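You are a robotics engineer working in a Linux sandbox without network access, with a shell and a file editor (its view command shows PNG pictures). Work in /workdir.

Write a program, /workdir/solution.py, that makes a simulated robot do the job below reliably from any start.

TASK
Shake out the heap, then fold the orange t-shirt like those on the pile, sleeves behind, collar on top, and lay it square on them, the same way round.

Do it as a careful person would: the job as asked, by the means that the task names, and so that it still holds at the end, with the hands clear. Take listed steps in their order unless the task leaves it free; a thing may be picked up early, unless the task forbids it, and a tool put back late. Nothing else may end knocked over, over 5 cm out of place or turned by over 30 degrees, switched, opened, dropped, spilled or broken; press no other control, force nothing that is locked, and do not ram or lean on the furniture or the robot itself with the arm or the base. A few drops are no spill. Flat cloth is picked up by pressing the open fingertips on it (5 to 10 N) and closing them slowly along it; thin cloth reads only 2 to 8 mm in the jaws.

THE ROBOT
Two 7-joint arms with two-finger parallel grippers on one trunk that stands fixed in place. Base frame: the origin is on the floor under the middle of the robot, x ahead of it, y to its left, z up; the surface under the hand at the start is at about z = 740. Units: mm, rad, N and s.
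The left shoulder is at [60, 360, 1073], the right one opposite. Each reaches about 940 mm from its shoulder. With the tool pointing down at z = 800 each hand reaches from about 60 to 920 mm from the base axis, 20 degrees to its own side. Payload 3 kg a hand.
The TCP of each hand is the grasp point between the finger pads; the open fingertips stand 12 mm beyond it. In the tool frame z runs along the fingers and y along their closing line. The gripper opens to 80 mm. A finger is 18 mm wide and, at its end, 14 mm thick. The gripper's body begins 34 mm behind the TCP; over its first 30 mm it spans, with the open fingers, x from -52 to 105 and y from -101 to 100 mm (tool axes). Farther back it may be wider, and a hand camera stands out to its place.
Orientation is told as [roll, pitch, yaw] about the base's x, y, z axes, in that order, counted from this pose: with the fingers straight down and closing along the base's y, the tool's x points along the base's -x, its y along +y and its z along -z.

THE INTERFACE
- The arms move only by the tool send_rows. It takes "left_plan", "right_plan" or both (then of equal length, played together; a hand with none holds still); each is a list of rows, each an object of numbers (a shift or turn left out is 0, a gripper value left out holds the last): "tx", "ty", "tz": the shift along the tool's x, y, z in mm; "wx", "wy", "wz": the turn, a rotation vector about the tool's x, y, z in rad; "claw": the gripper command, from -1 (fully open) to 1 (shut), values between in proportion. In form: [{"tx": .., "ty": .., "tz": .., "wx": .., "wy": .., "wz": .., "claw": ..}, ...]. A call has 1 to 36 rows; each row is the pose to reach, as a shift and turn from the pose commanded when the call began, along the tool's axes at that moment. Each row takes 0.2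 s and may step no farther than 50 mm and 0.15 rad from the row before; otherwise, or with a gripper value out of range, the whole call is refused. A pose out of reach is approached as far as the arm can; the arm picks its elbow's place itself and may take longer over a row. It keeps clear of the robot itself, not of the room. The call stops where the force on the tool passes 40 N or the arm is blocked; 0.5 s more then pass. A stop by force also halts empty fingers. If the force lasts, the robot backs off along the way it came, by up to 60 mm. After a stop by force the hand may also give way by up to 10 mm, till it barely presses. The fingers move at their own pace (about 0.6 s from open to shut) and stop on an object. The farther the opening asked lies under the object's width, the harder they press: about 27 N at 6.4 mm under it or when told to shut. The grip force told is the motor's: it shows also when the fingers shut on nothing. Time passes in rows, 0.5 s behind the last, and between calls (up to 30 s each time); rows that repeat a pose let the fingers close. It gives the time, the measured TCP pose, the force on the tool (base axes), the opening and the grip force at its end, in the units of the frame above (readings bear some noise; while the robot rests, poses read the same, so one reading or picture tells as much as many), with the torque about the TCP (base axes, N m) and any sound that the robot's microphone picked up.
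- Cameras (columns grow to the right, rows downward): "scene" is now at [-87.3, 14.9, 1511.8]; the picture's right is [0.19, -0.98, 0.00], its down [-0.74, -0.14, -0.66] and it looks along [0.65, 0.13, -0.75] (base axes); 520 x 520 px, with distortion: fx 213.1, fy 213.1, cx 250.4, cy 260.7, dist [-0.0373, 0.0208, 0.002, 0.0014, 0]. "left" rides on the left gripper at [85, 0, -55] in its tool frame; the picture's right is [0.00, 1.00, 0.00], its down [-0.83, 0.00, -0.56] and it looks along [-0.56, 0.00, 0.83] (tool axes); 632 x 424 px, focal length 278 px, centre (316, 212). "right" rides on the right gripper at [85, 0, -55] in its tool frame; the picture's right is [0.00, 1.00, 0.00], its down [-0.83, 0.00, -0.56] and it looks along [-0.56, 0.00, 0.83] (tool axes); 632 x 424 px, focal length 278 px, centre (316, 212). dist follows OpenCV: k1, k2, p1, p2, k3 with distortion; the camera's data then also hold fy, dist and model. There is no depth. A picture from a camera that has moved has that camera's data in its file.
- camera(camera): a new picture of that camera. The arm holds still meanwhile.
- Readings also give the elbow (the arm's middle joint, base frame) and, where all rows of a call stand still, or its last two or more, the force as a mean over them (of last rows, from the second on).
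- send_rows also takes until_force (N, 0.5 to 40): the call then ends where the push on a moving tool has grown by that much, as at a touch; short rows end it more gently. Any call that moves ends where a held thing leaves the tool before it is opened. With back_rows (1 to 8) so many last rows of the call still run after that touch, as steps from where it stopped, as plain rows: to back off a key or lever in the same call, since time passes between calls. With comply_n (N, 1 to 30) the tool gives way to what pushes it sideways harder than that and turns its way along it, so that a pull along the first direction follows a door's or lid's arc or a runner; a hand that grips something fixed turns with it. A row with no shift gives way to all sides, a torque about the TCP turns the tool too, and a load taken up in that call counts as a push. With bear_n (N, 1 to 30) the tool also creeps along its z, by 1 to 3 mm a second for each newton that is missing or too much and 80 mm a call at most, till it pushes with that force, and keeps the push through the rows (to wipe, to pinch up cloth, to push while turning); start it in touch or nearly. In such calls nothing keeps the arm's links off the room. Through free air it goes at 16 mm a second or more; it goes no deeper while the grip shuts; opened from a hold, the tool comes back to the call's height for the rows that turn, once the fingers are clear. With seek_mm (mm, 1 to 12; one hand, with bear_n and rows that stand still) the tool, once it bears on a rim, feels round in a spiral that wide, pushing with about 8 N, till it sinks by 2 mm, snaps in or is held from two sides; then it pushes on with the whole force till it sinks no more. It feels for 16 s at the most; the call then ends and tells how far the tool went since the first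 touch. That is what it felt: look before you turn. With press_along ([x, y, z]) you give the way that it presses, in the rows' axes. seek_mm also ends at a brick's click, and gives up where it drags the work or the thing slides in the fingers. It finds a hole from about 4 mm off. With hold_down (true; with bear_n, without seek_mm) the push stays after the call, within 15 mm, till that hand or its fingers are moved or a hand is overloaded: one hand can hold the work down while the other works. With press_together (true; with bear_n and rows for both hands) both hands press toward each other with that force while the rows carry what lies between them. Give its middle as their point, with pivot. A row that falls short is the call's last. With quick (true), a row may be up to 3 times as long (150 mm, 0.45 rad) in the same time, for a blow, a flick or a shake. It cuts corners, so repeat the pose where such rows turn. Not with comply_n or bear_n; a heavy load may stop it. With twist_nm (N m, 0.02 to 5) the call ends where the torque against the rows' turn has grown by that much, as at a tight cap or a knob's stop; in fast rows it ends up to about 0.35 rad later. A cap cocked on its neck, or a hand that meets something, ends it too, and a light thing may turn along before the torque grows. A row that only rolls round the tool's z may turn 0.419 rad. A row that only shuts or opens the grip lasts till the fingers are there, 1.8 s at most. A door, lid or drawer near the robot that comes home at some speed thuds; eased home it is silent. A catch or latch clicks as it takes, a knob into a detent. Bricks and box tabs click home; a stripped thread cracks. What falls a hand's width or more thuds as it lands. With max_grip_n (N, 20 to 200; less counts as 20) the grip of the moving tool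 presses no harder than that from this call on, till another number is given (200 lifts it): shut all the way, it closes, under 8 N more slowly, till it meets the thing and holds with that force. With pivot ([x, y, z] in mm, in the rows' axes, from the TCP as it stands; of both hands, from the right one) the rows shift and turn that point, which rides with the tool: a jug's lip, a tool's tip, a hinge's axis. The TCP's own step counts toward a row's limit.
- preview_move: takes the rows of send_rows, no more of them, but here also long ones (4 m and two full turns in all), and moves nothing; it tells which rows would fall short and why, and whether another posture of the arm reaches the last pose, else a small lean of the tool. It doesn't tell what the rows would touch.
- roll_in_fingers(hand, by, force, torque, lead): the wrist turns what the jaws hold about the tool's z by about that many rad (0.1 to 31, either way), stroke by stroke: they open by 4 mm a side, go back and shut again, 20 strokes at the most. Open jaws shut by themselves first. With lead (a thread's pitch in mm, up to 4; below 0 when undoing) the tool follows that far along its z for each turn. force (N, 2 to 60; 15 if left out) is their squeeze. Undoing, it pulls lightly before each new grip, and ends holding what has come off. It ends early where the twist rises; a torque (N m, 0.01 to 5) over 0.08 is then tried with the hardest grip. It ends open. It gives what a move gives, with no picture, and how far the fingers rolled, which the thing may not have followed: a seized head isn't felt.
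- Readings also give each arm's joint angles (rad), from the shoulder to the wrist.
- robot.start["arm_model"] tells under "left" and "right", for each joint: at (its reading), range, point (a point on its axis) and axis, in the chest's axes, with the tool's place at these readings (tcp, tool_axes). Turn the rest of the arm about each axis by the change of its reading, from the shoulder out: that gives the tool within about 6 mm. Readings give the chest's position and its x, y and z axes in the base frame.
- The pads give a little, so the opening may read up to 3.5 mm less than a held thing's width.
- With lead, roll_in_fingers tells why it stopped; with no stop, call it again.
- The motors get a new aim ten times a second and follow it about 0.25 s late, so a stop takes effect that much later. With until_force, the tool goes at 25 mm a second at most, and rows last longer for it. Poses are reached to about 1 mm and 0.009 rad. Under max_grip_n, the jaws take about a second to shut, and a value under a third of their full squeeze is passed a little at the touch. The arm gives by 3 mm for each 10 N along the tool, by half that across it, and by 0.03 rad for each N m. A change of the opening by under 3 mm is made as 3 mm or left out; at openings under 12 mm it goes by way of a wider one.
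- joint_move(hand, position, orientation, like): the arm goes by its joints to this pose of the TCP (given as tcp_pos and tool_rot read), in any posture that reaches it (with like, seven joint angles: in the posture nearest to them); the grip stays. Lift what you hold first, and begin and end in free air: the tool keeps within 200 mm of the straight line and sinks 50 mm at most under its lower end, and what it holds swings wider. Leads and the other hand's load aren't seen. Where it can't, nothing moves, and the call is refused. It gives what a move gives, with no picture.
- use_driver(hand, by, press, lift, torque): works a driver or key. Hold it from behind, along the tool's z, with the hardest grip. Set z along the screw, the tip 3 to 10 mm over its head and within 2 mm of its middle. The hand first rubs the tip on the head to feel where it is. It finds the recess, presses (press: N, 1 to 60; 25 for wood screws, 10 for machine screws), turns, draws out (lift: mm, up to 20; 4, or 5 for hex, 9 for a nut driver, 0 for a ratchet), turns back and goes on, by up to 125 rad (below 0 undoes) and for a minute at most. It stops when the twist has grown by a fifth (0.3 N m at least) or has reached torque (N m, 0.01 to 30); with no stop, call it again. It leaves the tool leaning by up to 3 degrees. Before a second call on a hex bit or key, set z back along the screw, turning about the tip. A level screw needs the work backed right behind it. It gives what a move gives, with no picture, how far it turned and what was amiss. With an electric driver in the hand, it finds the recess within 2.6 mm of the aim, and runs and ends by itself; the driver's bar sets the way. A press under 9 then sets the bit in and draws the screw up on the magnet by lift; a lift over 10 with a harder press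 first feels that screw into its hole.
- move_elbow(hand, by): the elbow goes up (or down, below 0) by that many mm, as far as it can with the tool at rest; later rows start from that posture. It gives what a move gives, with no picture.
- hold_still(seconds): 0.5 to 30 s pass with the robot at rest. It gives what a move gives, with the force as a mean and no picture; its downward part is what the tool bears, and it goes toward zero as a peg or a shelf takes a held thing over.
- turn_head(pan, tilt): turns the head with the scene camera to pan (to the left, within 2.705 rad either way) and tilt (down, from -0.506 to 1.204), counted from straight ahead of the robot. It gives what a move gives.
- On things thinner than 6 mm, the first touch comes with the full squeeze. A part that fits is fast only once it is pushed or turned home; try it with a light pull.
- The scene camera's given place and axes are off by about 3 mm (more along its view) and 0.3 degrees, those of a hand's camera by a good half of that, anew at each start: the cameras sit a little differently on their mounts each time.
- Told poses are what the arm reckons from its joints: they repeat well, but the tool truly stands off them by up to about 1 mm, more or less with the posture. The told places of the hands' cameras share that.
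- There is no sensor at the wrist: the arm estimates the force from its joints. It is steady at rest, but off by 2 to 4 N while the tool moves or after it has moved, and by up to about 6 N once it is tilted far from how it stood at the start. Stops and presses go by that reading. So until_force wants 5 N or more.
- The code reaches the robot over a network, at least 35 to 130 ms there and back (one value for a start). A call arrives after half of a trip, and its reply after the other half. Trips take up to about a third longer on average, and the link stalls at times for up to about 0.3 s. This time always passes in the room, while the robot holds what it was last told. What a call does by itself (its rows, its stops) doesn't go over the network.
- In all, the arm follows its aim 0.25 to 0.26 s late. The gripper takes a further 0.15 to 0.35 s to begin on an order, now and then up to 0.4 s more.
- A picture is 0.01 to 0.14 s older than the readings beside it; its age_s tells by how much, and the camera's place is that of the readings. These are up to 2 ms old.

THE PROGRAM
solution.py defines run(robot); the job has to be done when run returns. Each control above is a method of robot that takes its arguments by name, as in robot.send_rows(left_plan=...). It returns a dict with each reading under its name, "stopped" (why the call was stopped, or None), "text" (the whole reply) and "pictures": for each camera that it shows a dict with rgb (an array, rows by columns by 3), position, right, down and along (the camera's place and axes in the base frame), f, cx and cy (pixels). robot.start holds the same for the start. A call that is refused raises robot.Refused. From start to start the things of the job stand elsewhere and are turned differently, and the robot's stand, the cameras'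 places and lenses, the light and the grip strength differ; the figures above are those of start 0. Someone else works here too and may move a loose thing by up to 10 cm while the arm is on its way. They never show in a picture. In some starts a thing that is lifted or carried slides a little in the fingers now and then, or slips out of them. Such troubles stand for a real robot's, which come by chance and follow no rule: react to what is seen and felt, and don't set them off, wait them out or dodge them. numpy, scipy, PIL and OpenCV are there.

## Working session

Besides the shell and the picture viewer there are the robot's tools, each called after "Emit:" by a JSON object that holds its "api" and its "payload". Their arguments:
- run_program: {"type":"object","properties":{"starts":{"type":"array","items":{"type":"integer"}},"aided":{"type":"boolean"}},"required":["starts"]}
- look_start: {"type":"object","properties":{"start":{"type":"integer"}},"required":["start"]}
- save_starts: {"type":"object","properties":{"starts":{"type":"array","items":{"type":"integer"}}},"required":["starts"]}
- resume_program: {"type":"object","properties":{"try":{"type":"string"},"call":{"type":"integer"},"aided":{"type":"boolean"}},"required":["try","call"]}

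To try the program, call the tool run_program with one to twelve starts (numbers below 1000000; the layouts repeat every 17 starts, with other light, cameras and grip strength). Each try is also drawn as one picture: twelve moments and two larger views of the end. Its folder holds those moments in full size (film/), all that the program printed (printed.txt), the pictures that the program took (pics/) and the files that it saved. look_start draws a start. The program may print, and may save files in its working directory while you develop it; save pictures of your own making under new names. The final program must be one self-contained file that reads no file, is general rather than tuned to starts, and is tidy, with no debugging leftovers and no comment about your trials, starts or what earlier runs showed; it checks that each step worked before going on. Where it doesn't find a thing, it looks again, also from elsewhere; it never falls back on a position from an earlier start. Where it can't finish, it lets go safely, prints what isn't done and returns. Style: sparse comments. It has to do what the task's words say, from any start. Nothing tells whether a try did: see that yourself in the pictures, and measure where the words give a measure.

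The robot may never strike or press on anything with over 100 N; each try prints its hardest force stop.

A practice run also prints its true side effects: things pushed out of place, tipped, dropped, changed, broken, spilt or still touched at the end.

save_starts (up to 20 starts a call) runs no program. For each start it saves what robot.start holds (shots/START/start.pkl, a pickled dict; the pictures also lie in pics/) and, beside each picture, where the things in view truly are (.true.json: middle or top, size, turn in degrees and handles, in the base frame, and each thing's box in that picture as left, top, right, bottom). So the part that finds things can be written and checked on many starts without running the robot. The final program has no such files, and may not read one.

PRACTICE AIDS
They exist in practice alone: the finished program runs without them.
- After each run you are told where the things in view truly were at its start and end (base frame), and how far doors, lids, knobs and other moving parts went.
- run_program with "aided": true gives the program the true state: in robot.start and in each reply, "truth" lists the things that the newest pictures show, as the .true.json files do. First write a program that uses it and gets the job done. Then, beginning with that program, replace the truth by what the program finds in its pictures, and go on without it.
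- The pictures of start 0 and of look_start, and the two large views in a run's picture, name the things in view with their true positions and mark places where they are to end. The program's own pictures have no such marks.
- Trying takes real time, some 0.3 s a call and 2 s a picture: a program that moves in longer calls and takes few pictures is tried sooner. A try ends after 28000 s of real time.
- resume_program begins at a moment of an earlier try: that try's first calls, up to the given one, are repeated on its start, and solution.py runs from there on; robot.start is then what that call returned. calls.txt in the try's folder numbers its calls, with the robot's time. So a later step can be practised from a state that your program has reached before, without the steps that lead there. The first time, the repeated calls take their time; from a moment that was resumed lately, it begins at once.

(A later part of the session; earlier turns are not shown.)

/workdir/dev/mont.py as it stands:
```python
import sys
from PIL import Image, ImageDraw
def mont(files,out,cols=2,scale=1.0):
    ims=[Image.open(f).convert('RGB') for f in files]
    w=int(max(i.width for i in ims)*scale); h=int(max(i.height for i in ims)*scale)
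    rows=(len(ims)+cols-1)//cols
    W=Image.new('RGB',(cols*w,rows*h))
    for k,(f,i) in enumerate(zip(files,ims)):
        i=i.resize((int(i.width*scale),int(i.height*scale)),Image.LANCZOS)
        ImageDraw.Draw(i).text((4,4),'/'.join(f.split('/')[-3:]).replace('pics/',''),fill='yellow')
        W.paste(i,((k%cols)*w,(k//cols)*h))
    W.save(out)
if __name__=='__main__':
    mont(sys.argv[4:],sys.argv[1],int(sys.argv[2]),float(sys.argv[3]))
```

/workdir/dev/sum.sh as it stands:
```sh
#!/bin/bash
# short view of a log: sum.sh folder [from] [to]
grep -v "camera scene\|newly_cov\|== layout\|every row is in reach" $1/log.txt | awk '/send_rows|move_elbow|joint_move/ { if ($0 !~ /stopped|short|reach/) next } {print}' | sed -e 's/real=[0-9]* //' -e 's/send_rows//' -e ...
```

```bash
cd /workdir; for s in 53 57 62; do echo "#### $s"; W=230 dev/sum.sh runs/032_start$s 12 72 | grep -v "motif" | uniq | awk '/preview/{n++; if(n>3) next} !/preview/{n=0} {print}'; done
```

```text
#### 53
14 camera left own [[595,75,741],[666,91,741],[733,-4,741],[610,159,741]] neck [759,75,745] open 0.2 top 851.0
== hems (0,[])
>> spread_by_tips
== choose {'left': ([605,156],[-1.68,0.0],22),'right': ([732,3],[2.26,0.0],106)}
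21  {'bear_n': 7.0,'max_grip_n': 60} t=33.5 l:[606,155,758] y-1.68 p-0.01 w8.2 g1 Fz3 Ey295 q0.1 r:[734,3,756] y2.27 p0.00 w5.8 g11 Fz-0 Ey-221 q0.1 stopped in row 5 (left hand): the held thing left the tool
32 camera left own [[567,-377,742],[530,-432,808],[603,-523,785],[613,-335,741]] neck [577,-497,790] open 0.17 top 870.0
34 camera left own [[567,-377,742],[530,-432,808],[603,-523,785],[613,-335,741]] neck [577,-497,790] open 0.17 top 870.0
== hems (1,[([650,-461],(-0.035))])
== aligned (([647,-409],(0.739)),'ends',[-210,7],{1: [123,119,107,79,87,86,64,13,-3,-39,0,0,0,0,0,0,0,0,0,0],-1: [39,58,86,114,122,121,118,112,93,87,0,0,0,0,0,0,0,0,0,0]})
== lies_ready False
>> spread_by_hem
>> fetch
== choose {'right': ([602,-332],[2.9,0.0],13)}
40  {'until_force': 9.0} t=80.1 l:[480,300,1060] y-0.00 p0.00 w79.9 g0 Fz0 Ey363 q0.0 r:[603,-332,767] y2.90 p0.00 w44.9 g0 Fz3 Ey-313 q-0.2 stopped in row 1 (right hand): the force on the tool changed by as much as was asked
>> trail
51 camera left own [[656,-49,747],[597,54,749],[595,-1,750],[640,-288,741]] neck [581,-190,742] open 0.32 top 808.0
== hems (0,[])
>> spread_by_tips
== choose {'left': ([583,27],[-1.58,0.0],50),'right': ([579,-297],[1.56,0.42],12)}
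69 camera left own [[681,-90,757],[485,139,753],[727,-45,748],[542,-270,751]] neck [604,-265,742] open 0.5 top 796.0
== hems (0,[])
>> spread_by_tips
== choose {'left': ([482,111],[-1.15,0.0],35),'right': ([633,-232],[1.99,0.0],48)}
76  {'bear_n': 7.0,'max_grip_n': 60} t=170.9 l:[482,111,752] y-1.15 p0.00 w38.1 g0 Fz0 Ey271 q0.1 r:[634,-231,755] y1.98 p-0.01 w35.4 g0 Fz2 Ey-315 q0.1 stopped in row 1 (left hand): the force on the tool passed its limit at 40 N 
PRINT trying again: no cloth in the left hand
>> let_go
82 camera left own [[681,-90,757],[483,139,752],[726,-47,749],[543,-273,751]] neck [606,-267,742] open 0.5 top 794.0
== hems (0,[])
>> spread_by_tips
== choose {'left': ([480,109],[-1.15,0.0],37),'right': ([635,-234],[1.99,0.0],46)}
100 camera left own [[565,-142,770],[504,138,755],[630,-151,750],[685,-202,741]] neck [492,-298,742] open 0.37 top 774.0
== hems (0,[])
>> spread_by_tips
== choose {'left': ([492,113],[-1.15,0.0],23),'right': ([658,-258],[1.99,0.0],32)}
118 camera left own [[670,-35,757],[440,131,747],[715,-14,748],[526,-265,746]] neck [618,-249,742] open 0.51 top 779.0
== hems (0,[])
>> spread_by_tips
== choose {'left': ([697,-22],[-2.08,0.0],102),'right': ([562,-264],[0.26,0.0],18)}
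127  {'until_force': 5} t=291.6 l:[572,70,1253] y-1.57 p0.00 w4.1 g25 Fz-0 Ey313 q0.5 r:[570,-239,1253] y1.27 p0.00 w3.4 g25 Fz-1 Ey-342 q0.2 stopped in row 9 (right hand): the force on the tool changed by as much as was asked
137 camera left own [[733,-171,742],[774,102,748],[502,63,751],[600,-254,741]] neck [474,-176,750] open 0.78 top 792.0
== hems (5,[([799,-72],(0.105)),([799,-75],(0.07)),([799,-79],(0.035))])
>> spread_by_hem
== choose {'left': ([759,74],[-1.52,0.0],50),'right': ([773,-207],[1.62,0.0],80)}
155 camera left own [[742,-215,742],[811,73,742],[478,84,746],[612,-272,741]] neck [437,-171,742] open 0.83 top 773.0
== hems (7,[([809,-93],(0.035)),([808,-96],(0.0)),([809,-90],(0.07))])
>> turn_over
== choose {'left': ([778,48],[-2.92,0.15],36),'right': ([483,62],[-0.05,0.0],92)}
164  {'until_force': 5} t=386.4 l:[574,82,1253] y-1.30 p0.00 w3.7 g25 Fz-0 Ey315 q0.4 r:[573,-252,1252] y1.57 p0.00 w4.1 g25 Fz-2 Ey-339 q0.4 stopped in row 9 (right hand): the force on the tool changed by as much as was asked
174 camera left own [[677,111,742],[461,97,744],[465,-241,747],[653,-91,742]] neck [705,-263,742] open 0.8 top 769.0
== hems (5,[([615,-268],(-1.536)),([612,-270],(-1.571)),([618,-267],(-1.501))])
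>> spread_by_hem
== choose {'left': ([475,-245],[-0.49,0.0],24),'right': ([745,-233],[2.92,0.0],60)}
PRINT dev: time is up
#### 57
14 camera left own [[611,147,741],[684,152,741],[735,47,741],[639,227,741]] neck [773,122,745] open 0.2 top 851.0
== hems (0,[])
>> spread_by_tips
== choose {'left': ([638,224],[-1.03,0.0],38),'right': ([741,55],[1.85,-0.15],125)}
33 camera left own [[803,183,742],[809,-131,750],[553,-204,743],[541,201,757]] neck [660,18,746] open 0.66 top 779.0
== hems (12,[([813,28],(0.035)),([813,26],(0.0)),([814,31],(0.07))])
== aligned (([814,28],(0.032)),'ends',[-282,0],{1: [156,159,159,162,162,163,164,162,163,172,182,193,200,162,0,0,0,0,0,0],-1: [160,160,161,161,160,161,161,160,157,171,190,211,233,228,0,0,0,0,0,0]})
== lies_ready False
>> spread_by_hem
== choose {'left': ([783,163],[-1.54,0.0],60),'right': ([791,-113],[1.6,0.0],124)}
51 camera left own [[855,146,742],[866,-163,752],[543,-243,754],[539,215,754]] neck [477,-15,702] open 0.92 top 759.0
== hems (8,[([865,-12],(0.0)),([865,-9],(0.035)),([865,-14],(-0.035))])
== aligned (([865,-11],(0.004)),'ends',[-403,0],{1: [163,159,159,159,159,161,161,161,161,161,161,205,213,221,232,240,214,186,142,-36],-1: [159,159,159,159,161,161,161,161,161,161,161,163,199,215,236,242,212,188,156,68]})
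== lies_ready True
== aligned (([865,-11],(0.004)),'ends',[-403,0],{1: [163,159,159,159,159,161,161,161,161,161,161,205,213,221,232,240,214,186,142,-36],-1: [159,159,159,159,161,161,161,161,161,161,161,163,199,215,236,242,212,188,156,68]})
>> fold_sides
== aligned (([865,-10],(0.014)),'ends',[-403,0],{1: [162,158,158,158,159,161,161,162,162,162,162,209,215,223,236,242,212,186,125,-33],-1: [160,160,160,160,161,161,161,161,160,160,160,161,197,211,233,240,214,188,153,65]})
   preview {'l': [0.01,-0.3],'r': [0.01,-0.3]} right hand would fall short: row 7 (row 7: the arm would meet the other arm; short by 21.0 mm and 0.0 rad; another posture of the arm reaches the last pose)
== choose {'left': ([836,141],[0.01,-0.15],96),'right': ([532,202],[0.01,-0.3],40)}
66 camera left own [[869,42,765],[868,-160,752],[543,-243,754],[552,-24,758]] neck [476,-14,703] open 0.73 top 771.0
== aligned (([867,-9],(0.017)),'ends',[-407,0],{1: [101,103,102,102,102,101,99,99,98,98,96,95,95,95,96,96,96,97,93,-29],-1: [161,159,161,160,160,160,159,161,161,160,160,162,197,209,228,240,218,189,163,77]})
== aligned (([869,-5],(0.037)),'ends',[-410,0],{1: [98,100,99,100,100,99,98,99,97,98,97,96,96,97,98,99,99,100,97,-23],-1: [165,162,163,163,162,161,160,162,161,160,159,161,192,201,222,238,227,192,170,101]})
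   preview {'r': [0.04,-0.3],'l': [-1.3,-0.42]} left hand would fall short: row 5,6,7,8,9 (row 5: the arm would meet the other arm; short by 40.0 mm and 0.0 rad; another posture of the arm reaches the last pose) | right hand would
   preview {'r': [0.04,-0.15],'l': [-1.3,-0.42]} left hand would fall short: row 2,3,4,5,6,7,8,9 (row 2: the arm would meet the other arm; short by 17.0 mm and 0.0 rad; another posture of the arm reaches the last pose)
   preview {'r': [0.3,-0.3],'l': [-1.3,-0.42]} left hand would fall short: row 4,5,6,7,8 (row 4: the arm would meet the other arm; short by 23.0 mm and 0.0 rad; another posture of the arm reaches the last pose) | right hand would 
PRINT starting over: the shirt cannot be reached where it lies
>> let_go
>> shake_out
73 camera left own [[869,42,765],[868,-160,752],[543,-243,754],[552,-24,758]] neck [476,-14,703] open 0.73 top 771.0
== hems (4,[([871,-44],(-0.07)),([872,-47],(-0.105)),([870,-49],(-0.14))])
== aligned (([867,-37],(0.035)),'ends',[-409,0],{1: [131,131,130,131,132,130,129,130,128,129,128,129,127,128,131,129,130,131,125,6],-1: [132,131,132,131,131,130,129,130,130,129,129,130,163,172,194,207,188,156,131,54]})
== lies_ready False
>> spread_by_hem
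== choose {'left': ([861,68],[-0.56,-0.42],32),'right': ([849,-149],[0.98,-0.42],32)}
82  {'until_force': 5} t=179.3 l:[602,111,1254] y-1.28 p0.00 w4.5 g23 Fz1 Ey323 q0.5 r:[600,-113,1250] y1.27 p-0.00 w3.4 g23 Fz-1 Ey-315 q0.2 stopped in row 4 (left hand): the force on the tool changed by as much as was asked
92 camera left own [[839,77,754],[868,-112,746],[573,-204,750],[530,195,743]] neck [475,7,714] open 0.87 top 768.0
== hems (7,[([873,13],(0.07)),([875,17],(0.105)),([873,10],(0.035))])
== aligned (([879,1],(-0.047)),'ends',[-416,0],{1: [122,132,137,140,145,150,155,156,159,162,163,164,171,181,189,197,204,203,182,133],-1: [132,137,138,141,142,145,145,148,151,152,155,204,219,234,225,216,199,177,140,97]})
== lies_ready False
>> spread_by_tips
== choose {'left': ([540,195],[-1.46,0.0],54),'right': ([584,-193],[1.95,0.0],12)}
110 camera left own [[868,149,742],[847,-161,747],[547,-209,755],[549,199,752]] neck [612,19,742] open 0.75 top 771.0
== hems (10,[([859,-13],(-0.07)),([859,-15],(-0.105)),([860,-10],(-0.035))])
== aligned (([860,-13],(-0.07)),'ends',[-331,0],{1: [160,159,162,162,161,162,162,163,163,164,164,165,185,198,211,219,0,0,0,0],-1: [159,160,162,161,162,162,163,163,162,163,163,164,214,233,230,47,0,0,0,0]})
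== lies_ready False
>> spread_by_hem
== choose {'left': ([849,126],[-0.84,-0.42],32),'right': ([829,-148],[1.5,-0.15],82)}
129 camera left own [[869,162,742],[867,-149,750],[535,-192,744],[530,178,743]] neck [474,7,719] open 0.9 top 770.0
== hems (7,[([877,5],(0.0)),([879,7],(0.035)),([878,2],(-0.035))])
== aligned (([879,5],(0.009)),'ends',[-416,0],{1: [160,158,158,158,159,159,159,159,157,158,160,162,178,188,196,205,207,197,159,77],-1: [160,158,156,158,159,159,159,159,159,159,158,160,176,188,198,209,207,183,149,95]})
== lies_ready True
== aligned (([879,5],(0.009)),'ends',[-416,0],{1: [160,158,158,158,159,159,159,159,157,158,160,162,178,188,196,205,207,197,159,77],-1: [160,158,156,158,159,159,159,159,159,159,158,160,176,188,198,209,207,183,149,95]})
>> fold_sides
== aligned (([879,5],(0.008)),'ends',[-416,0],{1: [160,158,158,158,159,159,159,159,157,157,160,162,178,188,196,205,207,197,159,77],-1: [160,158,156,158,159,159,159,159,159,159,158,160,176,188,198,209,207,183,149,95]})
#### 62
== hems (0,[])
>> spread_by_tips
== choose {'left': ([518,233],[-1.14,0.0],28),'right': ([600,54],[2.0,0.0],147)}
29 camera left own [[664,177,745],[657,-141,746],[407,-205,748],[402,199,761]] neck [512,13,746] open 0.63 top 779.0
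== hems (11,[([665,18],(-0.035)),([665,20],(0.0)),([666,15],(-0.07))])
== aligned (([667,23],(0.036)),'ends',[-284,0],{1: [155,158,158,161,162,162,163,164,164,165,180,201,205,148,0,0,0,0,0,0],-1: [164,163,162,159,157,156,155,155,152,149,166,216,227,210,0,0,0,0,0,0]})
== lies_ready False
>> spread_by_hem
== choose {'left': ([641,155],[-1.59,0.0],65),'right': ([635,-119],[1.55,0.0],118)}
47 camera left own [[788,153,745],[778,-155,742],[495,-204,746],[505,177,753]] neck [385,-5,742] open 0.92 top 778.0
== hems (6,[([793,-8],(0.0)),([794,-11],(-0.035)),([795,-6],(0.035))])
== aligned (([794,-11],(-0.026)),'ends',[-418,0],{1: [155,156,158,160,159,158,158,157,159,160,160,197,199,200,202,189,183,168,132,73],-1: [159,156,156,157,157,158,158,159,159,160,160,197,208,226,220,207,195,182,137,87]})
== lies_ready True
== aligned (([794,-11],(-0.026)),'ends',[-418,0],{1: [155,156,158,160,159,158,158,157,159,160,160,197,199,200,202,189,183,168,132,73],-1: [159,156,156,157,157,158,158,159,159,160,160,197,208,226,220,207,195,182,137,87]})
>> fold_sides
== aligned (([794,-9],(-0.016)),'ends',[-417,0],{1: [154,156,157,159,159,159,158,158,160,161,161,200,200,202,204,191,185,169,128,76],-1: [162,158,157,157,157,158,158,158,159,159,159,184,204,224,218,207,193,181,140,84]})
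== choose {'left': ([769,137],[-0.02,-0.15],85),'right': ([467,172],[-0.02,-0.3],51)}
63 camera left own [[800,32,769],[779,-153,742],[495,-204,746],[502,15,768]] neck [385,-4,742] open 0.71 top 775.0
== aligned (([799,-7],(-0.002)),'ends',[-423,0],{1: [90,92,92,92,91,91,91,91,91,91,91,89,89,89,89,91,91,93,91,85],-1: [162,158,156,156,157,159,159,159,159,159,159,161,199,217,221,211,195,185,153,95]})
== aligned (([799,-6],(0.003)),'ends',[-423,0],{1: [91,91,91,91,91,91,91,91,91,91,91,89,89,89,89,91,92,94,92,84],-1: [163,159,157,157,157,159,159,159,159,159,159,161,199,213,223,213,196,186,158,98]})
== choose {'right': ([772,-161],[0.0,-0.15],40),'left': ([470,-200],[0.27,-0.3],19)}
79 camera left own [[801,29,768],[784,-51,755],[487,-20,755],[500,37,770]] neck [386,-6,742] open 0.5 top 775.0
== aligned (([807,-8],(-0.006)),'ends',[-429,0],{1: [87,91,91,91,91,93,93,92,92,92,92,90,90,90,90,90,91,91,91,89],-1: [87,89,89,89,89,89,89,90,88,88,86,86,86,86,86,85,87,87,85,83]})
>> fold_in_half
== aligned (([800,-9],(-0.013)),'ends',[-416,0],{1: [84,88,87,87,87,89,88,88,88,87,87,85,85,84,84,86,86,85,85,71],-1: [86,87,87,87,87,88,88,88,86,87,85,85,85,86,86,86,86,87,85,79]})
== choose {'left': ([782,53],[-1.58,-0.3],73),'right': ([781,-71],[1.56,-0.3],56)}
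>> stack
96 camera left own [[400,31,757],[428,-51,770],[487,-22,754],[498,37,761]] neck [389,-6,742] open 0.26 top 800.0
== measure_pile (([613,395],0.204),[186,227,776,-36])
>> lift_folded
98 camera left own [[400,31,757],[428,-51,770],[487,-22,754],[498,37,761]] neck [389,-6,742] open 0.26 top 800.0
== aligned (([603,-9],(-0.038)),'ends',[-223,0],{1: [93,91,90,89,86,88,87,88,85,81,46,0,0,0,0,0,0,0,0,0],-1: [93,92,90,87,88,87,88,88,89,84,58,0,0,0,0,0,0,0,0,0]})
== choose {'left': ([585,-8],[-1.61,0.0],159)}
>> lay_on_pile
109 camera left own [[659,407,810],[650,353,836],[741,345,794],[734,482,788]] neck [704,431,823] open 0.15 top 1031.0
114 camera left own [[668,415,783],[643,369,783],[744,374,763],[710,507,748]] neck [686,444,783] open 0.25 top 836.0
PRINT starting over: the shirt's front does not show on the pile
>> let_go
>> shake_out
121 camera left own [[668,415,783],[643,369,783],[744,374,763],[710,507,748]] neck [686,444,783] open 0.25 top 836.0
123 camera left own [[668,415,783],[643,369,783],[744,374,763],[710,507,748]] neck [686,444,783] open 0.25 top 836.0
125 camera left own [[668,415,783],[643,369,783],[744,374,763],[710,507,748]] neck [686,444,783] open 0.25 top 836.0
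127 camera left own [[668,415,783],[643,369,783],[744,374,763],[710,507,748]] neck [686,444,783] open 0.25 top 836.0
129 camera left own [[668,415,783],[643,369,783],[744,374,763],[710,507,748]] neck [686,444,783] open 0.25 top 836.0
>> fetch_from_pile
== choose {'left': ([574,387],[-1.57,0.0],39)}
>> trail
146 camera left own [[429,-24,742],[435,-71,742],[512,-23,741],[447,130,741]] neck [492,139,752] open 0.28 top 807.0
148 camera left own [[429,-24,742],[435,-71,742],[512,-23,741],[447,130,741]] neck [492,139,752] open 0.28 top 807.0
== hems (0,[])
>> spread_by_tips
== choose {'left': ([512,194],[-1.84,0.0],51),'right': ([443,-52],[1.3,0.0],112)}
157  {'until_force': 5} t=296.1 l:[477,157,1253] y-1.57 p0.00 w7.1 g25 Fz-0 Ey353 q0.1 r:[478,-157,1253] y1.58 p0.00 w3.1 g30 Fz-2 Ey-354 q0.1 stopped in row 12 (right hand): the force on the tool changed by as much as was asked
165 camera left own [[616,-4,742],[401,-173,741],[610,56,747],[513,93,757]] neck [474,103,775] open 0.42 top 795.0
== hems (0,[])
>> spread_by_tips
== choose {'left': ([485,158],[-0.4,0.0],13),'right': ([600,3],[2.21,0.0],143)}
170  {'until_force': 9.0} t=328.2 l:[484,158,766] y-0.40 p-0.01 w44.9 g0 Fz4 Ey301 q0.2 r:[600,3,761] y2.22 p-0.00 w44.9 g0 Fz-1 Ey-239 q0.2 stopped in row 1 (left hand): the force on the tool changed by as much as was asked
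```

```bash
cd /workdir; grep -n "^\(9[89]\|10[0-9]\|11[0-4]\) " runs/032_start62/log.txt | cut -c1-200 | sed 's/real=[0-9]* //; s/ r:.*//'; for s in 51 52 56 58 60 61; do grep -A14 ">> lift_folded" runs/032_start$s/log.txt | grep "send_rows" | tail -4 | sed 's/ r:.*//; s/real=[0-9]* //' | tr '\n' '|' | cut -c1-400; echo; done; ls runs/032_start62/pics | grep left.png | tr '\n' ' '; grep "^7[0-7] " runs/032_start53/log.txt | cut -c1-220
```

```text
143:98 camera left own [[400, 31, 757], [428, -51, 770], [487, -22, 754], [498, 37, 761]] neck [389, -6, 742] open 0.26 top 800.0
144:99 camera scene own [[400, 31, 757], [428, -51, 770], [487, -22, 754], [498, 37, 761]] neck [389, -6, 742] open 0.26 top 800.0
148:100 send_rows  t=198.5 l:[584, -8, 870] y-1.61 p-0.00 w39.9 g0 Fz-2 Ey290 q0.5
149:101 camera scene own [[400, 31, 757], [428, -51, 770], [487, -22, 754], [498, 37, 761]] neck [389, -6, 742] open 0.26 top 800.0
151:102 send_rows  t=200.8 l:[584, -10, 794] y-1.60 p0.00 w39.9 g0 Fz-3 Ey274 q0.5
152:103 send_rows {'until_force': 13} t=202.6 l:[585, -8, 765] y-1.61 p-0.00 w39.9 g0 Fz0 Ey271 q0.4
153:104 send_rows {'bear_n': 11} t=203.8 l:[586, -8, 756] y-1.61 p-0.00 w40.1 g1 Fz9 Ey269 q0.4
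154:105 send_rows {'bear_n': 11, 'max_grip_n': 60} t=205.8 l:[569, -8, 756] y-1.61 p-0.01 w8.2 g6 Fz7 Ey269 q0.4
155:106 send_rows  t=206.8 l:[552, -6, 813] y-1.61 p0.01 w7.8 g5 Fz-2 Ey280 q0.5
156:107 send_rows  t=208.8 l:[479, -5, 1031] y-1.61 p0.00 w7.8 g5 Fz-3 Ey305 q0.7
158:108 send_rows  t=212.0 l:[736, 420, 1023] y-1.37 p-0.01 w7.8 g5 Fz-2 Ey412 q0.4
159:109 camera left own [[659, 407, 810], [650, 353, 836], [741, 345, 794], [734, 482, 788]] neck [704, 431, 823] open 0.15 top 1031.0
161:110 send_rows  t=215.1 l:[540, 380, 803] y-1.37 p0.01 w8.4 g7 Fz2 Ey404 q0.3
162:111 send_rows  t=216.3 l:[540, 380, 802] y-1.37 p0.01 w36.1 g0 Fz1 Ey405 q0.3
163:112 send_rows  t=217.5 l:[538, 380, 886] y-1.37 p-0.01 w36.3 g0 Fz-1 Ey382 q0.4
164:113 send_rows  t=220.6 l:[656, 395, 1060] y0.00 p0.35 w80.0 g0 Fz-1 Ey391 q0.3
165:114 camera left own [[668, 415, 783], [643, 369, 783], [744, 374, 763], [710, 507, 748]] neck [686, 444, 783] open 0.25 top 836.0
105 send_rows {'until_force': 13} t=198.3 l:[624, 30, 764] y-1.55 p0.01 w40.0 g0 Fz2 Ey254 q0.2|106 send_rows {'bear_n': 11} t=199.5 l:[624, 30, 759] y-1.55 p0.00 w40.0 g0 Fz6 Ey253 q0.2|107 send_rows {'bear_n': 11, 'max_grip_n': 60} t=201.2 l:[608, 30, 758] y-1.55 p-0.00 w6.0 g13 Fz10 Ey254 q0.2|108 send_rows  t=202.7 l:[590, 30, 813] y-1.55 p0.00 w4.9 g32 Fz-1 Ey265 q0.3|

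103 send_rows {'until_force': 13} t=221.7 l:[590, 99, 764] y-1.58 p0.00 w40.0 g0 Fz2 Ey316 q0.4|104 send_rows {'bear_n': 11} t=222.9 l:[590, 99, 759] y-1.58 p0.00 w39.8 g0 Fz5 Ey316 q0.4|105 send_rows {'bear_n': 11, 'max_grip_n': 60} t=224.7 l:[572, 99, 758] y-1.58 p0.00 w6.2 g16 Fz10 Ey314 q0.4|106 send_rows  t=226.5 l:[557, 100, 815] y-1.59 p-0.00 w6.0 g15 Fz-0 Ey325 q0.5|

105 send_rows {'until_force': 13} t=211.7 l:[531, 180, 764] y-1.59 p-0.00 w40.0 g0 Fz0 Ey314 q0.2|106 send_rows {'bear_n': 11} t=213.0 l:[532, 180, 759] y-1.59 p-0.00 w40.0 g1 Fz9 Ey314 q0.2|107 send_rows {'bear_n': 11, 'max_grip_n': 60} t=214.8 l:[516, 181, 759] y-1.60 p-0.00 w4.4 g43 Fz11 Ey312 q0.2|108 send_rows  t=216.6 l:[500, 180, 816] y-1.60 p0.01 w4.4 g43 Fz-1 Ey322 q0.3|

104 send_rows {'until_force': 13} t=206.0 l:[591, -19, 764] y-1.40 p0.00 w39.9 g0 Fz2 Ey219 q0.1|105 send_rows {'bear_n': 11} t=207.2 l:[592, -19, 760] y-1.41 p0.00 w39.9 g0 Fz7 Ey218 q0.1|106 send_rows {'bear_n': 11, 'max_grip_n': 60} t=209.1 l:[576, -22, 759] y-1.40 p-0.01 w7.3 g6 Fz11 Ey216 q0.1|107 send_rows  t=210.8 l:[558, -23, 814] y-1.41 p0.00 w4.0 g35 Fz-1 Ey229 q0.2|

106 send_rows {'until_force': 13} t=206.3 l:[628, 41, 764] y-1.66 p-0.00 w40.0 g0 Fz2 Ey254 q0.2|107 send_rows {'bear_n': 11} t=207.5 l:[628, 41, 760] y-1.66 p-0.00 w40.0 g0 Fz7 Ey253 q0.2|108 send_rows {'bear_n': 11, 'max_grip_n': 60} t=209.2 l:[612, 42, 760] y-1.66 p-0.01 w8.3 g11 Fz10 Ey255 q0.2|109 send_rows  t=210.2 l:[596, 44, 814] y-1.67 p0.01 w8.3 g11 Fz-2 Ey265 q0.2|

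106 send_rows {'until_force': 13} t=216.5 l:[619, -14, 764] y-1.54 p0.01 w40.0 g0 Fz1 Ey245 q0.3|107 send_rows {'bear_n': 11} t=217.7 l:[620, -14, 759] y-1.54 p0.00 w40.1 g0 Fz9 Ey244 q0.3|108 send_rows {'bear_n': 11, 'max_grip_n': 60} t=219.4 l:[604, -14, 759] y-1.54 p-0.00 w6.1 g12 Fz9 Ey245 q0.3|109 send_rows  t=220.9 l:[587, -15, 813] y-1.55 p0.01 w4.7 g29 Fz-0 Ey255 q0.3|

000_left.png 002_left.png 004_left.png 007_left.png 009_left.png 011_left.png 014_left.png 036_left.png 060_left.png 080_left.png 099_left.png 119_left.png 121_left.png 134_left.png 139_left.png 147_left.png 149_left.png 152_left.png 154_left.png 156_left.png 175_left.png 177_left.png 197_left.png 218_left.png 238_left.png 70 camera scene own [[681, -90, 757], [485, 139, 753], [727, -45, 748], [542, -270, 751]] neck [604, -265, 742] open 0.5 top 796.0
71 send_rows  t=165.1 real=1143 l:[482, 111, 890] y-1.15 p-0.00 w44.9 g0 Fz1 Ey307 q0.3 r:[632, -232, 891] y1.99 p0.00 w44.9 g0 Fz0 Ey-325 q0.1 
72 camera scene own [[681, -90, 757], [485, 139, 753], [727, -45, 748], [542, -270, 751]] neck [604, -265, 742] open 0.5 top 796.0
73 send_rows  t=166.8 real=1146 l:[481, 111, 789] y-1.16 p0.00 w44.9 g0 Fz0 Ey283 q0.2 r:[633, -232, 790] y1.99 p0.00 w44.9 g0 Fz-1 Ey-316 q0.1 
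74 send_rows {'until_force': 9.0} t=168.7 real=1152 l:[482, 110, 760] y-1.15 p0.00 w44.9 g0 Fz0 Ey273 q0.1 r:[633, -232, 760] y1.99 p-0.01 w44.9 g0 Fz0 Ey-315 q0.1 
75 send_rows {'bear_n': 7.0} t=169.9 real=1161 l:[482, 111, 752] y-1.15 p0.00 w44.9 g0 Fz1 Ey271 q0.1 r:[634, -231, 755] y1.98 p-0.01 w45.2 g0 Fz6 Ey-315 q0.1 
76 send_rows {'bear_n': 7.0, 'max_grip_n': 60} t=170.9 real=1168 l:[482, 111, 752] y-1.15 p0.00 w38.1 g0 Fz0 Ey271 q0.1 r:[634, -231, 755] y1.98 p-0.01 w35.4 g0 Fz2 Ey-315 q0.1 stopped in row 1 (left hand): the force on 
77 send_rows  t=172.0 real=1176 l:[482, 111, 752] y-1.15 p0.00 w44.9 g0 Fz0 Ey271 q0.1 r:[634, -231, 755] y1.98 p-0.01 w44.9 g0 Fz3 Ey-315 q0.1 
```

```bash
cd /workdir; python3 dev/mont.py v/a.png 3 0.7 runs/032_start62/pics/{121,134,139}_left.png runs/032_start51/pics/{123,136}_left.png runs/032_start61/pics/136_left.png; ls runs/032_start61/pics | grep left.png | tr '\n' ' '; ls runs/032_start54/pics | grep left.png | tr '\n' ' ';  ls runs/032_start59/pics | grep left.png | tr '\n' ' '
```

```text
000_left.png 002_left.png 004_left.png 007_left.png 009_left.png 012_left.png 014_left.png 016_left.png 039_left.png 063_left.png 081_left.png 101_left.png 121_left.png 123_left.png 136_left.png 144_left.png 155_left.png 000_left.png 002_left.png 004_left.png 007_left.png 009_left.png 012_left.png 014_left.png 016_left.png 040_left.png 063_left.png 082_left.png 105_left.png 107_left.png 116_left.png 137_left.png 159_left.png 177_left.png 195_left.png 212_left.png 000_left.png 002_left.png 004_left.png 007_left.png 009_left.png 012_left.png 014_left.png 039_left.png 063_left.png 087_left.png 109_left.png 128_left.png 146_left.png 154_left.png 176_left.png 197_left.png 217_left.png 
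```

View /workdir/v/a.png

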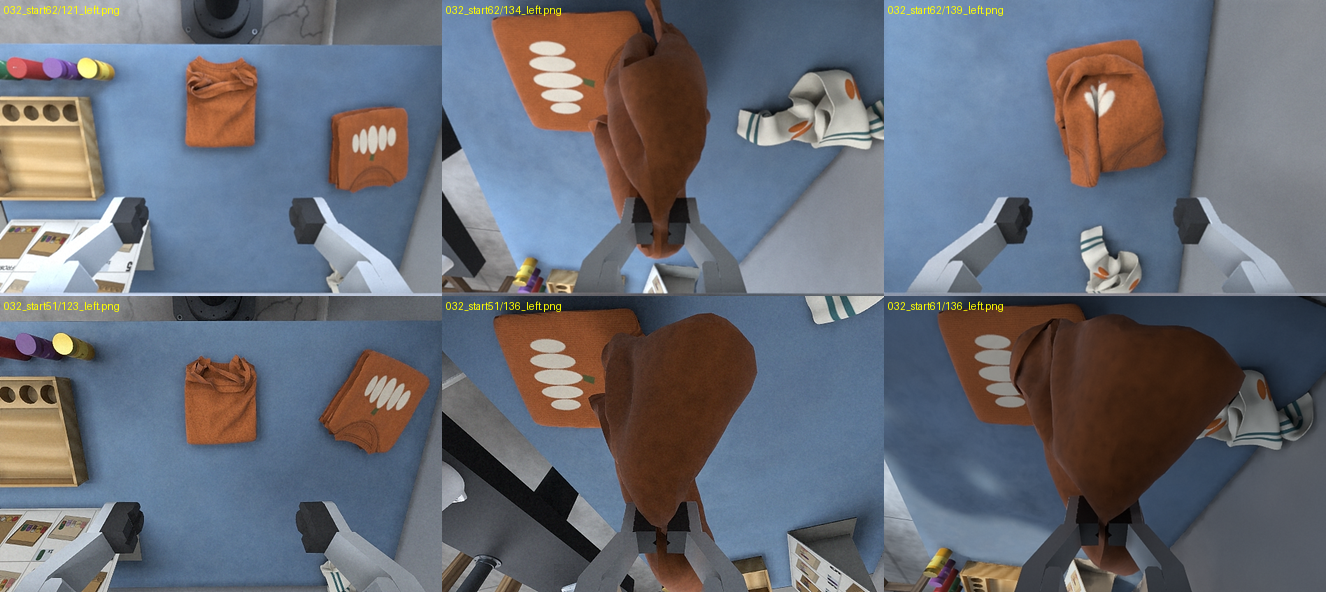

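```bash
cd /workdir; for s in 51 52 56 58 60 61 62; do echo "# $s"; awk '/>> lift_folded/{f=1} f&&/camera left/{print; n++; if(n==3) exit} f&&/== aligned/{print substr($0,1,60)}' runs/032_start$s/log.txt | sed 's/, /,/g'; done; python3 dev/tv.py v/a.png 4 0.62 330,930,-330,200 runs/032_start54/pics/{063,082,107}_left.png runs/032_start51/pics/101_left.png runs/032_start59/pics/{109,128,146}_left.png runs/032_start62/pics/099_left.png
```

```text
# 51
100 camera left own [[420,68,746],[432,-4,747],[552,-20,750],[560,65,751]] neck [439,35,742] open 0.25 top 791.0
== aligned (([642,31],np.float64(0.022)),'ends',[-215,0
111 camera left own [[650,414,825],[630,341,848],[657,330,947],[675,390,939]] neck [614,377,851] open 0.1 top 1044.0
116 camera left own [[654,442,788],[581,354,793],[528,360,800],[579,459,805]] neck [594,400,783] open 0.24 top 839.0
# 52
98 camera left own [[403,152,770],[421,63,755],[500,68,752],[466,113,755]] neck [405,98,742] open 0.25 top 785.0
== aligned (([607,99],np.float64(-0.01)),'ends',[-210,0
109 camera left own [[654,499,845],[640,417,853],[643,418,930],[654,458,901]] neck [703,437,847] open 0.1 top 1044.0
114 camera left own [[632,513,788],[590,429,793],[533,449,806],[579,482,800]] neck [623,440,792] open 0.24 top 828.0
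# 56
100 camera left own [[354,228,710],[370,147,718],[407,173,764],[468,155,747]] neck [380,175,706] open 0.24 top 780.0
== aligned (([550,180],np.float64(-0.025)),'ends',[-200,
111 camera left own [[658,656,831],[679,604,846],[667,622,900],[705,620,951]] neck [707,650,838] open 0.12 top 1039.0
116 camera left own [[640,667,789],[641,593,796],[608,612,797],[574,571,806]] neck [662,636,801] open 0.23 top 847.0
# 58
99 camera left own [[391,-1,749],[406,-69,750],[487,-94,750],[505,15,752]] neck [408,-42,742] open 0.25 top 787.0
== aligned (([609,-16],np.float64(0.168)),'ends',[-210,
110 camera left own [[540,429,819],[533,347,842],[581,337,886],[566,420,918]] neck [537,374,836] open 0.11 top 1040.0
115 camera left own [[504,430,808],[529,342,788],[508,302,799],[450,400,803]] neck [527,372,788] open 0.24 top 840.0
# 60
101 camera left own [[483,81,757],[461,14,702],[541,80,757],[551,25,747]] neck [481,54,710] open 0.25 top 788.0
== aligned (([646,39],np.float64(-0.095)),'ends',[-199,
112 camera left own [[871,512,825],[914,457,831],[913,491,945],[942,455,957]] neck [982,484,865] open 0.11 top 1041.0
117 camera left own [[871,519,785],[895,439,803],[791,491,790],[786,433,807]] neck [881,457,804] open 0.25 top 829.0
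# 61
101 camera left own [[435,40,769],[454,-56,750],[551,-20,761],[552,44,749]] neck [446,-6,742] open 0.24 top 788.0
== aligned (([638,-14],np.float64(0.023)),'ends',[-208,
112 camera left own [[779,422,838],[805,341,845],[799,364,961],[822,422,949]] neck [788,365,862] open 0.12 top 1040.0
120 camera left own [[742,419,785],[782,333,796],[687,334,794],[667,394,804]] neck [765,362,785] open 0.21 top 843.0
# 62
98 camera left own [[400,31,757],[428,-51,770],[487,-22,754],[498,37,761]] neck [389,-6,742] open 0.26 top 800.0
== aligned (([603,-9],np.float64(-0.038)),'ends',[-223,
109 camera left own [[659,407,810],[650,353,836],[741,345,794],[734,482,788]] neck [704,431,823] open 0.15 top 1031.0
114 camera left own [[668,415,783],[643,369,783],[744,374,763],[710,507,748]] neck [686,444,783] open 0.25 top 836.0
```

View /workdir/v/a.png

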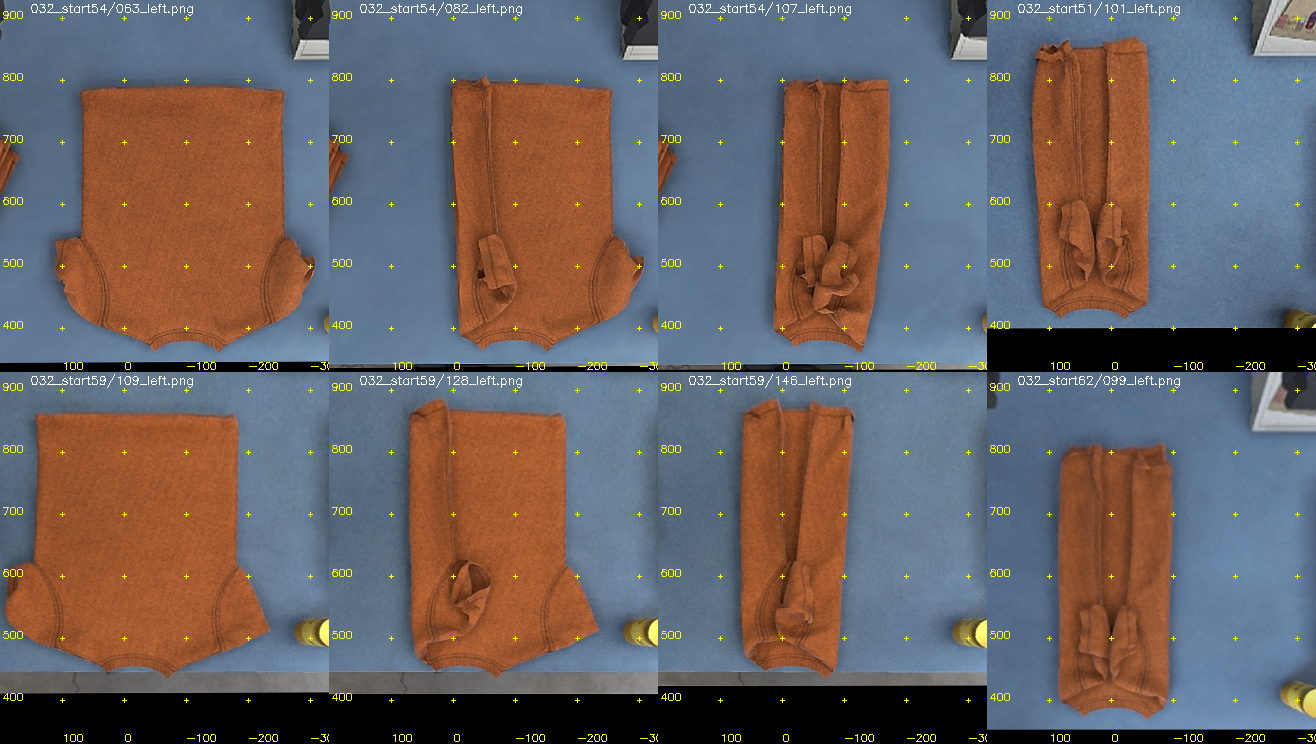

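```bash
cd /workdir; tail -32 runs/032_start57/log.txt | grep -v "camera scene\|newly" | sed 's/real=[0-9]* //; s/, /,/g' | cut -c1-330; echo; grep -A12 "^13[0-9] .*out of reach" runs/032_start54/log.txt | sed 's/real=[0-9]* //; s/, /,/g' | cut -c1-330 | head -8; for s in 51 52 56 58 60 61; do grep "camera left" runs/032_start$s/log.txt | tail -2 | awk '{printf "%s ", $NF}'; echo; done
```

```text
141 send_rows  t=318.8 l:[852,34,940] y0.01 p-0.39 w79.6 g0 Fz-1 Ey249 q0.2 r:[550,-196,941] y0.01 p-0.30 w79.9 g0 Fz-2 Ey-334 q0.2 
142 send_rows  t=321.7 l:[481,300,1060] y0.00 p-0.00 w79.6 g0 Fz0 Ey337 q0.2 r:[440,-340,1080] y-0.01 p0.00 w79.9 g0 Fz-1 Ey-359 q0.0 
143 joint_move {'hand': 'left'} t=322.9 l:[480,300,1060] y0.00 p0.00 w79.6 g0 Fz0 Ey364 q0.0 r:[440,-339,1080] y-0.01 p0.00 w79.9 g0 Fz-1 Ey-359 q0.0 
144 send_rows  t=325.4 l:[615,2,1196] y0.00 p0.15 w79.6 g0 Fz-0 Ey259 q0.2 r:[440,-340,1081] y0.00 p0.00 w79.9 g0 Fz-0 Ey-359 q0.0 
145 camera left own [[877,55,762],[867,-146,750],[536,-192,744],[535,18,758]] neck [479,5,716] open 0.7 top 771.0
== aligned (([881,8],np.float64(0.013)),'ends',[-417,0],{1: [93,94,94,94,92,93,91,91,91,90,88,88,86,87,87,87,88,88,84,78],-1: [159,158,158,160,160,159,159,159,159,158,158,160,176,187,197,209,213,190,154,100]})
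== aligned (([881,12],np.float64(0.036)),'ends',[-416,0],{1: [90,90,91,90,90,91,90,91,89,90,89,89,88,89,90,90,91,92,88,81],-1: [163,162,161,162,162,161,160,160,159,158,158,159,172,183,193,202,209,189,152,109]})
   preview {'r': [0.04,-0.42],'l': [-0.5,-0.42]} every row is in reach
== choose {'right': ([860,-143],[0.04,-0.42],32),'left': ([558,-190],[-0.5,-0.42],22)}
147 send_rows  t=330.4 l:[557,-190,849] y-0.50 p-0.42 w32.2 g0 Fz-1 Ey154 q-0.0 r:[859,-144,850] y0.03 p-0.42 w31.7 g0 Fz-1 Ey-284 q0.0 
149 send_rows  t=331.8 l:[558,-191,790] y-0.50 p-0.42 w32.2 g0 Fz-1 Ey136 q-0.1 r:[860,-143,790] y0.04 p-0.43 w31.7 g0 Fz0 Ey-279 q0.0 
150 send_rows {'until_force': 9.0} t=333.8 l:[559,-189,760] y-0.50 p-0.42 w32.2 g0 Fz1 Ey128 q-0.1 r:[859,-143,759] y0.03 p-0.41 w31.7 g0 Fz0 Ey-277 q0.0 
151 send_rows {'bear_n': 7.0} t=335.9 l:[560,-190,759] y-0.50 p-0.42 w31.5 g0 Fz5 Ey128 q-0.1 r:[862,-142,757] y0.03 p-0.42 w31.9 g1 Fz6 Ey-278 q0.0 
152 send_rows {'bear_n': 7.0,'max_grip_n': 60} t=337.8 l:[566,-181,758] y-0.51 p-0.42 w4.7 g5 Fz7 Ey133 q-0.1 r:[863,-129,757] y0.03 p-0.42 w4.7 g3 Fz7 Ey-271 q0.0 
153 send_rows  t=339.9 l:[564,-162,786] y-0.49 p-0.42 w4.7 g5 Fz-1 Ey165 q0.0 r:[858,-114,783] y0.04 p-0.41 w2.2 g23 Fz-3 Ey-265 q0.0  left hand out of reach,approached as far as the arm can: row 2 (row 2: the arm would meet the other arm; short by 19.0 mm and 0.0 rad)
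PRINT trying again: a hand fell short of its goal
>> let_go
154 send_rows  t=341.7 l:[564,-162,786] y-0.49 p-0.42 w44.6 g0 Fz-0 Ey165 q0.0 r:[858,-114,783] y0.04 p-0.41 w45.2 g0 Fz-3 Ey-265 q0.0 
155 send_rows  t=343.2 l:[564,-162,816] y-0.49 p-0.42 w44.6 g0 Fz0 Ey174 q0.1 r:[858,-115,825] y0.04 p-0.41 w45.2 g0 Fz0 Ey-268 q0.0  left hand out of reach,approached as far as the arm can: row 1 (row 1: the arm would meet the other arm; short by 12.0 mm and 0.0 rad)
PRINT starting over: a hand fell short of its goal
>> let_go
156 send_rows  t=344.8 l:[564,-162,817] y-0.49 p-0.42 w44.6 g0 Fz0 Ey174 q0.1 r:[858,-114,826] y0.04 p-0.41 w45.2 g0 Fz-0 Ey-267 q0.0 
157 send_rows  t=345.8 l:[564,-162,832] y-0.49 p-0.42 w44.6 g0 Fz-1 Ey179 q0.1 r:[858,-114,848] y0.04 p-0.41 w45.2 g0 Fz-2 Ey-269 q0.0  left hand out of reach,approached as far as the arm can: row 1 (row 1: the arm would meet the other arm; short by 11.0 mm and 0.0 rad)
PRINT giving up: a hand fell short of its goal
>> let_go
158 send_rows  t=346.7 l:[564,-162,832] y-0.49 p-0.42 w44.6 g0 Fz-1 Ey179 q0.1 r:[858,-114,848] y0.04 p-0.41 w45.2 g0 Fz-2 Ey-269 q0.0 
159 send_rows  t=347.6 l:[564,-161,840] y-0.49 p-0.42 w44.6 g0 Fz-1 Ey182 q0.1 r:[857,-114,870] y0.04 p-0.41 w45.2 g0 Fz-1 Ey-270 q0.0  left hand out of reach,approached as far as the arm can: row 1 (row 1: the arm would meet the other arm; short by 30.0 mm and 0.0 rad)
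PRINT the hands could not be cleared: a hand fell short of its goal
PRINT not done: folding and stacking the shirt

136 send_rows  t=298.8 l:[396,-151,826] y-0.07 p0.01 w4.0 g40 Fz-2 Ey69 q-1.1 r:[618,-171,840] y2.70 p-0.00 w1.9 g40 Fz0 Ey-393 q0.7  left hand out of reach,approached as far as the arm can: row 4 (row 4: the arm would meet the other arm; short by 22.0 mm and 0.105 rad)
PRINT trying again: a hand fell short of its goal
>> let_go
137 send_rows  t=300.5 l:[396,-151,826] y-0.07 p0.01 w44.9 g0 Fz-1 Ey69 q-1.1 r:[618,-172,840] y2.71 p-0.00 w44.9 g0 Fz0 Ey-393 q0.7 
138 send_rows  t=301.4 l:[395,-151,870] y-0.07 p0.00 w44.9 g0 Fz-2 Ey82 q-1.1 r:[618,-172,871] y2.71 p-0.00 w44.9 g0 Fz-1 Ey-393 q0.7 
139 send_rows  t=303.2 l:[396,58,940] y-0.07 p0.01 w80.0 g0 Fz-2 Ey172 q-1.7 r:[618,-172,939] y2.71 p-0.00 w80.0 g0 Fz0 Ey-388 q0.9 
140 send_rows  t=308.2 l:[479,300,1061] y-0.01 p-0.00 w80.0 g0 Fz0 Ey197 q-2.2 r:[439,-339,1081] y-0.00 p0.00 w80.0 g0 Fz0 Ey-214 q0.7 
141 joint_move {'hand': 'left'} t=312.7 l:[480,300,1061] y-0.01 p-0.01 w80.0 g0 Fz0 Ey365 q0.0 r:[440,-338,1080] y-0.00 p0.00 w80.0 g0 Fz1 Ey-214 q0.7 
839.0 825.0 
828.0 823.0 
847.0 831.0 
840.0 836.0 
829.0 819.0 
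843.0 828.0 
```

```bash
cd /workdir; for s in 52 55 56 58 60 61; do echo "# $s"; awk '/>> fold_sides/{f=1} />> (fold_in_half|let_go)/{f=0} f&&/== choose|== aligned|fall short/' runs/032_start$s/log.txt | sed 's/np.float64//g; s/, /,/g' | awk '/choose/{if(l)print l; print; l=""; next} /fall short/{n++; next} {l=$0} END{print l; print n " previews failed"}' | cut -c1-250; done
```

```text
# 52
== aligned (([805,98],(0.013)),'ends',[-419,0],{1: [159,160,160,160,160,161,161,161,161,162,162,166,174,179,187,195,189,166,130,82],-1: [165,159,158,160,160,159,159,161,161,160,160,172,192,197,197,195,191,182,138,94]})
== choose {'left': ([776,249],[0.01,-0.15],52),'right': ([473,274],[0.01,-0.3],23)}
== aligned (([807,101],(0.02)),'ends',[-420,0],{1: [96,97,97,98,98,98,99,99,100,98,98,97,97,98,98,96,97,97,96,86],-1: [166,161,159,161,160,160,161,161,161,160,160,163,189,197,196,194,189,183,142,98]})
== choose {'right': ([783,-57],[0.02,-0.15],20),'left': ([481,-84],[0.02,-0.3],73)}
== aligned (([819,95],(0.003)),'ends',[-431,0],{1: [96,96,98,98,99,99,99,99,99,99,99,99,97,97,97,97,97,97,97,95],-1: [92,92,92,92,91,89,89,89,87,87,85,85,83,83,83,83,83,83,83,83]})
 previews failed
# 55
== aligned (([871,-17],(0.043)),'ends',[-409,0],{1: [159,156,157,158,159,160,161,160,160,161,160,187,206,211,214,216,207,188,141,50],-1: [159,160,159,158,159,159,158,159,160,159,158,160,170,178,183,190,195,196,149,78]})
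== choose {'left': ([837,131],[0.04,-0.3],36),'right': ([532,168],[0.04,-0.3],73)}
== aligned (([875,-13],(0.063)),'ends',[-416,0],{1: [91,93,94,93,94,94,93,94,93,95,94,93,93,94,93,94,94,91,96,-5],-1: [157,162,161,160,160,159,160,159,159,158,159,159,166,173,180,186,191,194,163,95]})
== choose {'right': ([858,-163],[0.06,-0.3],73),'left': ([557,-206],[-0.74,-0.42],27)}
== aligned (([881,-15],(0.043)),'ends',[-412,0],{1: [91,92,93,94,95,94,95,94,94,93,94,93,94,93,92,92,93,92,95,92],-1: [87,88,85,84,84,83,82,81,80,79,78,75,75,72,69,68,65,64,61,59]})
1 previews failed
# 56
== aligned (([757,179],(0.021)),'ends',[-395,0],{1: [153,151,152,154,154,157,159,162,162,162,163,211,220,230,241,225,197,176,-16,0],-1: [159,157,157,156,156,157,157,157,158,158,157,157,170,178,188,193,201,176,122,0]})
== choose {'left': ([727,323],[0.02,-0.15],107),'right': ([423,376],[0.55,-0.42],32)}
== aligned (([757,181],(0.033)),'ends',[-398,0],{1: [91,96,98,99,100,98,99,98,96,97,97,96,95,96,96,95,96,96,83,0],-1: [163,159,158,157,157,158,157,159,158,157,157,158,167,177,184,191,199,184,136,0]})
== choose {'right': ([735,25],[0.03,-0.15],62),'left': ([433,-10],[-0.5,-0.3],22)}
== aligned (([762,181],(0.028)),'ends',[-397,0],{1: [91,94,98,99,100,98,99,97,98,96,97,97,96,97,95,96,94,97,87,0],-1: [87,84,84,85,85,84,84,83,82,82,81,81,78,78,77,76,76,73,71,0]})
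 previews failed
# 58
== aligned (([808,4],(0.109)),'ends',[-419,0],{1: [163,162,161,161,162,162,162,162,162,162,163,205,213,228,233,215,193,161,127,81],-1: [164,161,163,163,163,163,162,162,162,162,162,195,209,204,199,195,193,181,138,90]})
== choose {'left': ([765,155],[0.11,-0.15],55),'right': ([460,158],[0.91,-0.3],26)}
== aligned (([808,14],(0.152)),'ends',[-420,0],{1: [87,87,88,88,88,89,90,91,90,89,88,87,88,89,89,87,88,87,86,81],-1: [170,167,167,166,166,164,163,162,161,162,161,162,205,205,198,193,188,183,149,96]})
== choose {'right': ([806,-150],[0.15,-0.15],22),'left': ([509,-209],[0.15,-0.3],73)}
== aligned (([825,15],(0.153)),'ends',[-437,0],{1: [88,86,87,88,88,88,90,91,91,90,89,89,88,88,88,88,88,87,86,85],-1: [87,88,88,88,87,87,87,87,87,86,86,86,86,86,85,85,86,86,85,84]})
 previews failed
# 60
== aligned (([862,16],(-0.09)),'ends',[-404,0],{1: [160,158,158,160,160,159,159,161,161,162,162,208,216,224,235,239,203,169,141,49],-1: [161,160,159,159,159,161,160,160,160,160,160,162,210,217,225,231,210,184,140,51]})
== choose {'left': ([849,169],[-0.09,-0.3],73),'right': ([564,268],[-0.09,-0.42],32)}
== aligned (([865,16],(-0.084)),'ends',[-403,0],{1: [95,99,100,100,100,100,99,99,99,98,98,97,97,97,97,98,100,98,97,-33],-1: [162,161,160,161,161,161,160,160,160,160,159,161,203,216,222,230,225,189,152,61]})
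== choose {'right': ([825,-135],[-0.08,-0.15],112),'left': ([518,-170],[-0.08,-0.3],25)}
== aligned (([869,14],(-0.094)),'ends',[-408,0],{1: [93,99,100,100,100,100,100,100,98,99,99,97,97,97,97,97,99,98,97,-35],-1: [94,94,94,96,95,95,95,95,95,94,93,94,92,94,94,94,94,94,93,89]})
 previews failed
# 61
== aligned (([841,-11],(0.0)),'ends',[-419,0],{1: [162,160,160,160,162,162,164,164,164,164,166,210,216,214,204,192,180,170,132,82],-1: [164,162,162,162,162,162,162,162,160,162,162,176,188,216,214,208,196,184,146,96]})
== choose {'left': ([814,143],[0.0,-0.15],20),'right': ([511,164],[0.0,-0.3],73)}
== aligned (([843,-2],(0.034)),'ends',[-419,0],{1: [84,86,89,90,91,91,90,89,89,88,89,87,88,87,87,88,89,87,88,81],-1: [173,170,167,166,166,165,164,164,163,162,162,163,186,207,215,208,198,185,152,95]})
== choose {'right': ([822,-167],[0.03,-0.15],48),'left': ([520,-204],[0.03,-0.3],34)}
== aligned (([852,-7],(0.02)),'ends',[-428,0],{1: [84,87,89,90,90,90,89,89,88,88,87,87,87,86,88,89,89,87,88,86],-1: [96,95,95,94,94,96,95,95,94,94,94,93,93,92,92,92,91,91,90,90]})
 previews failed
```

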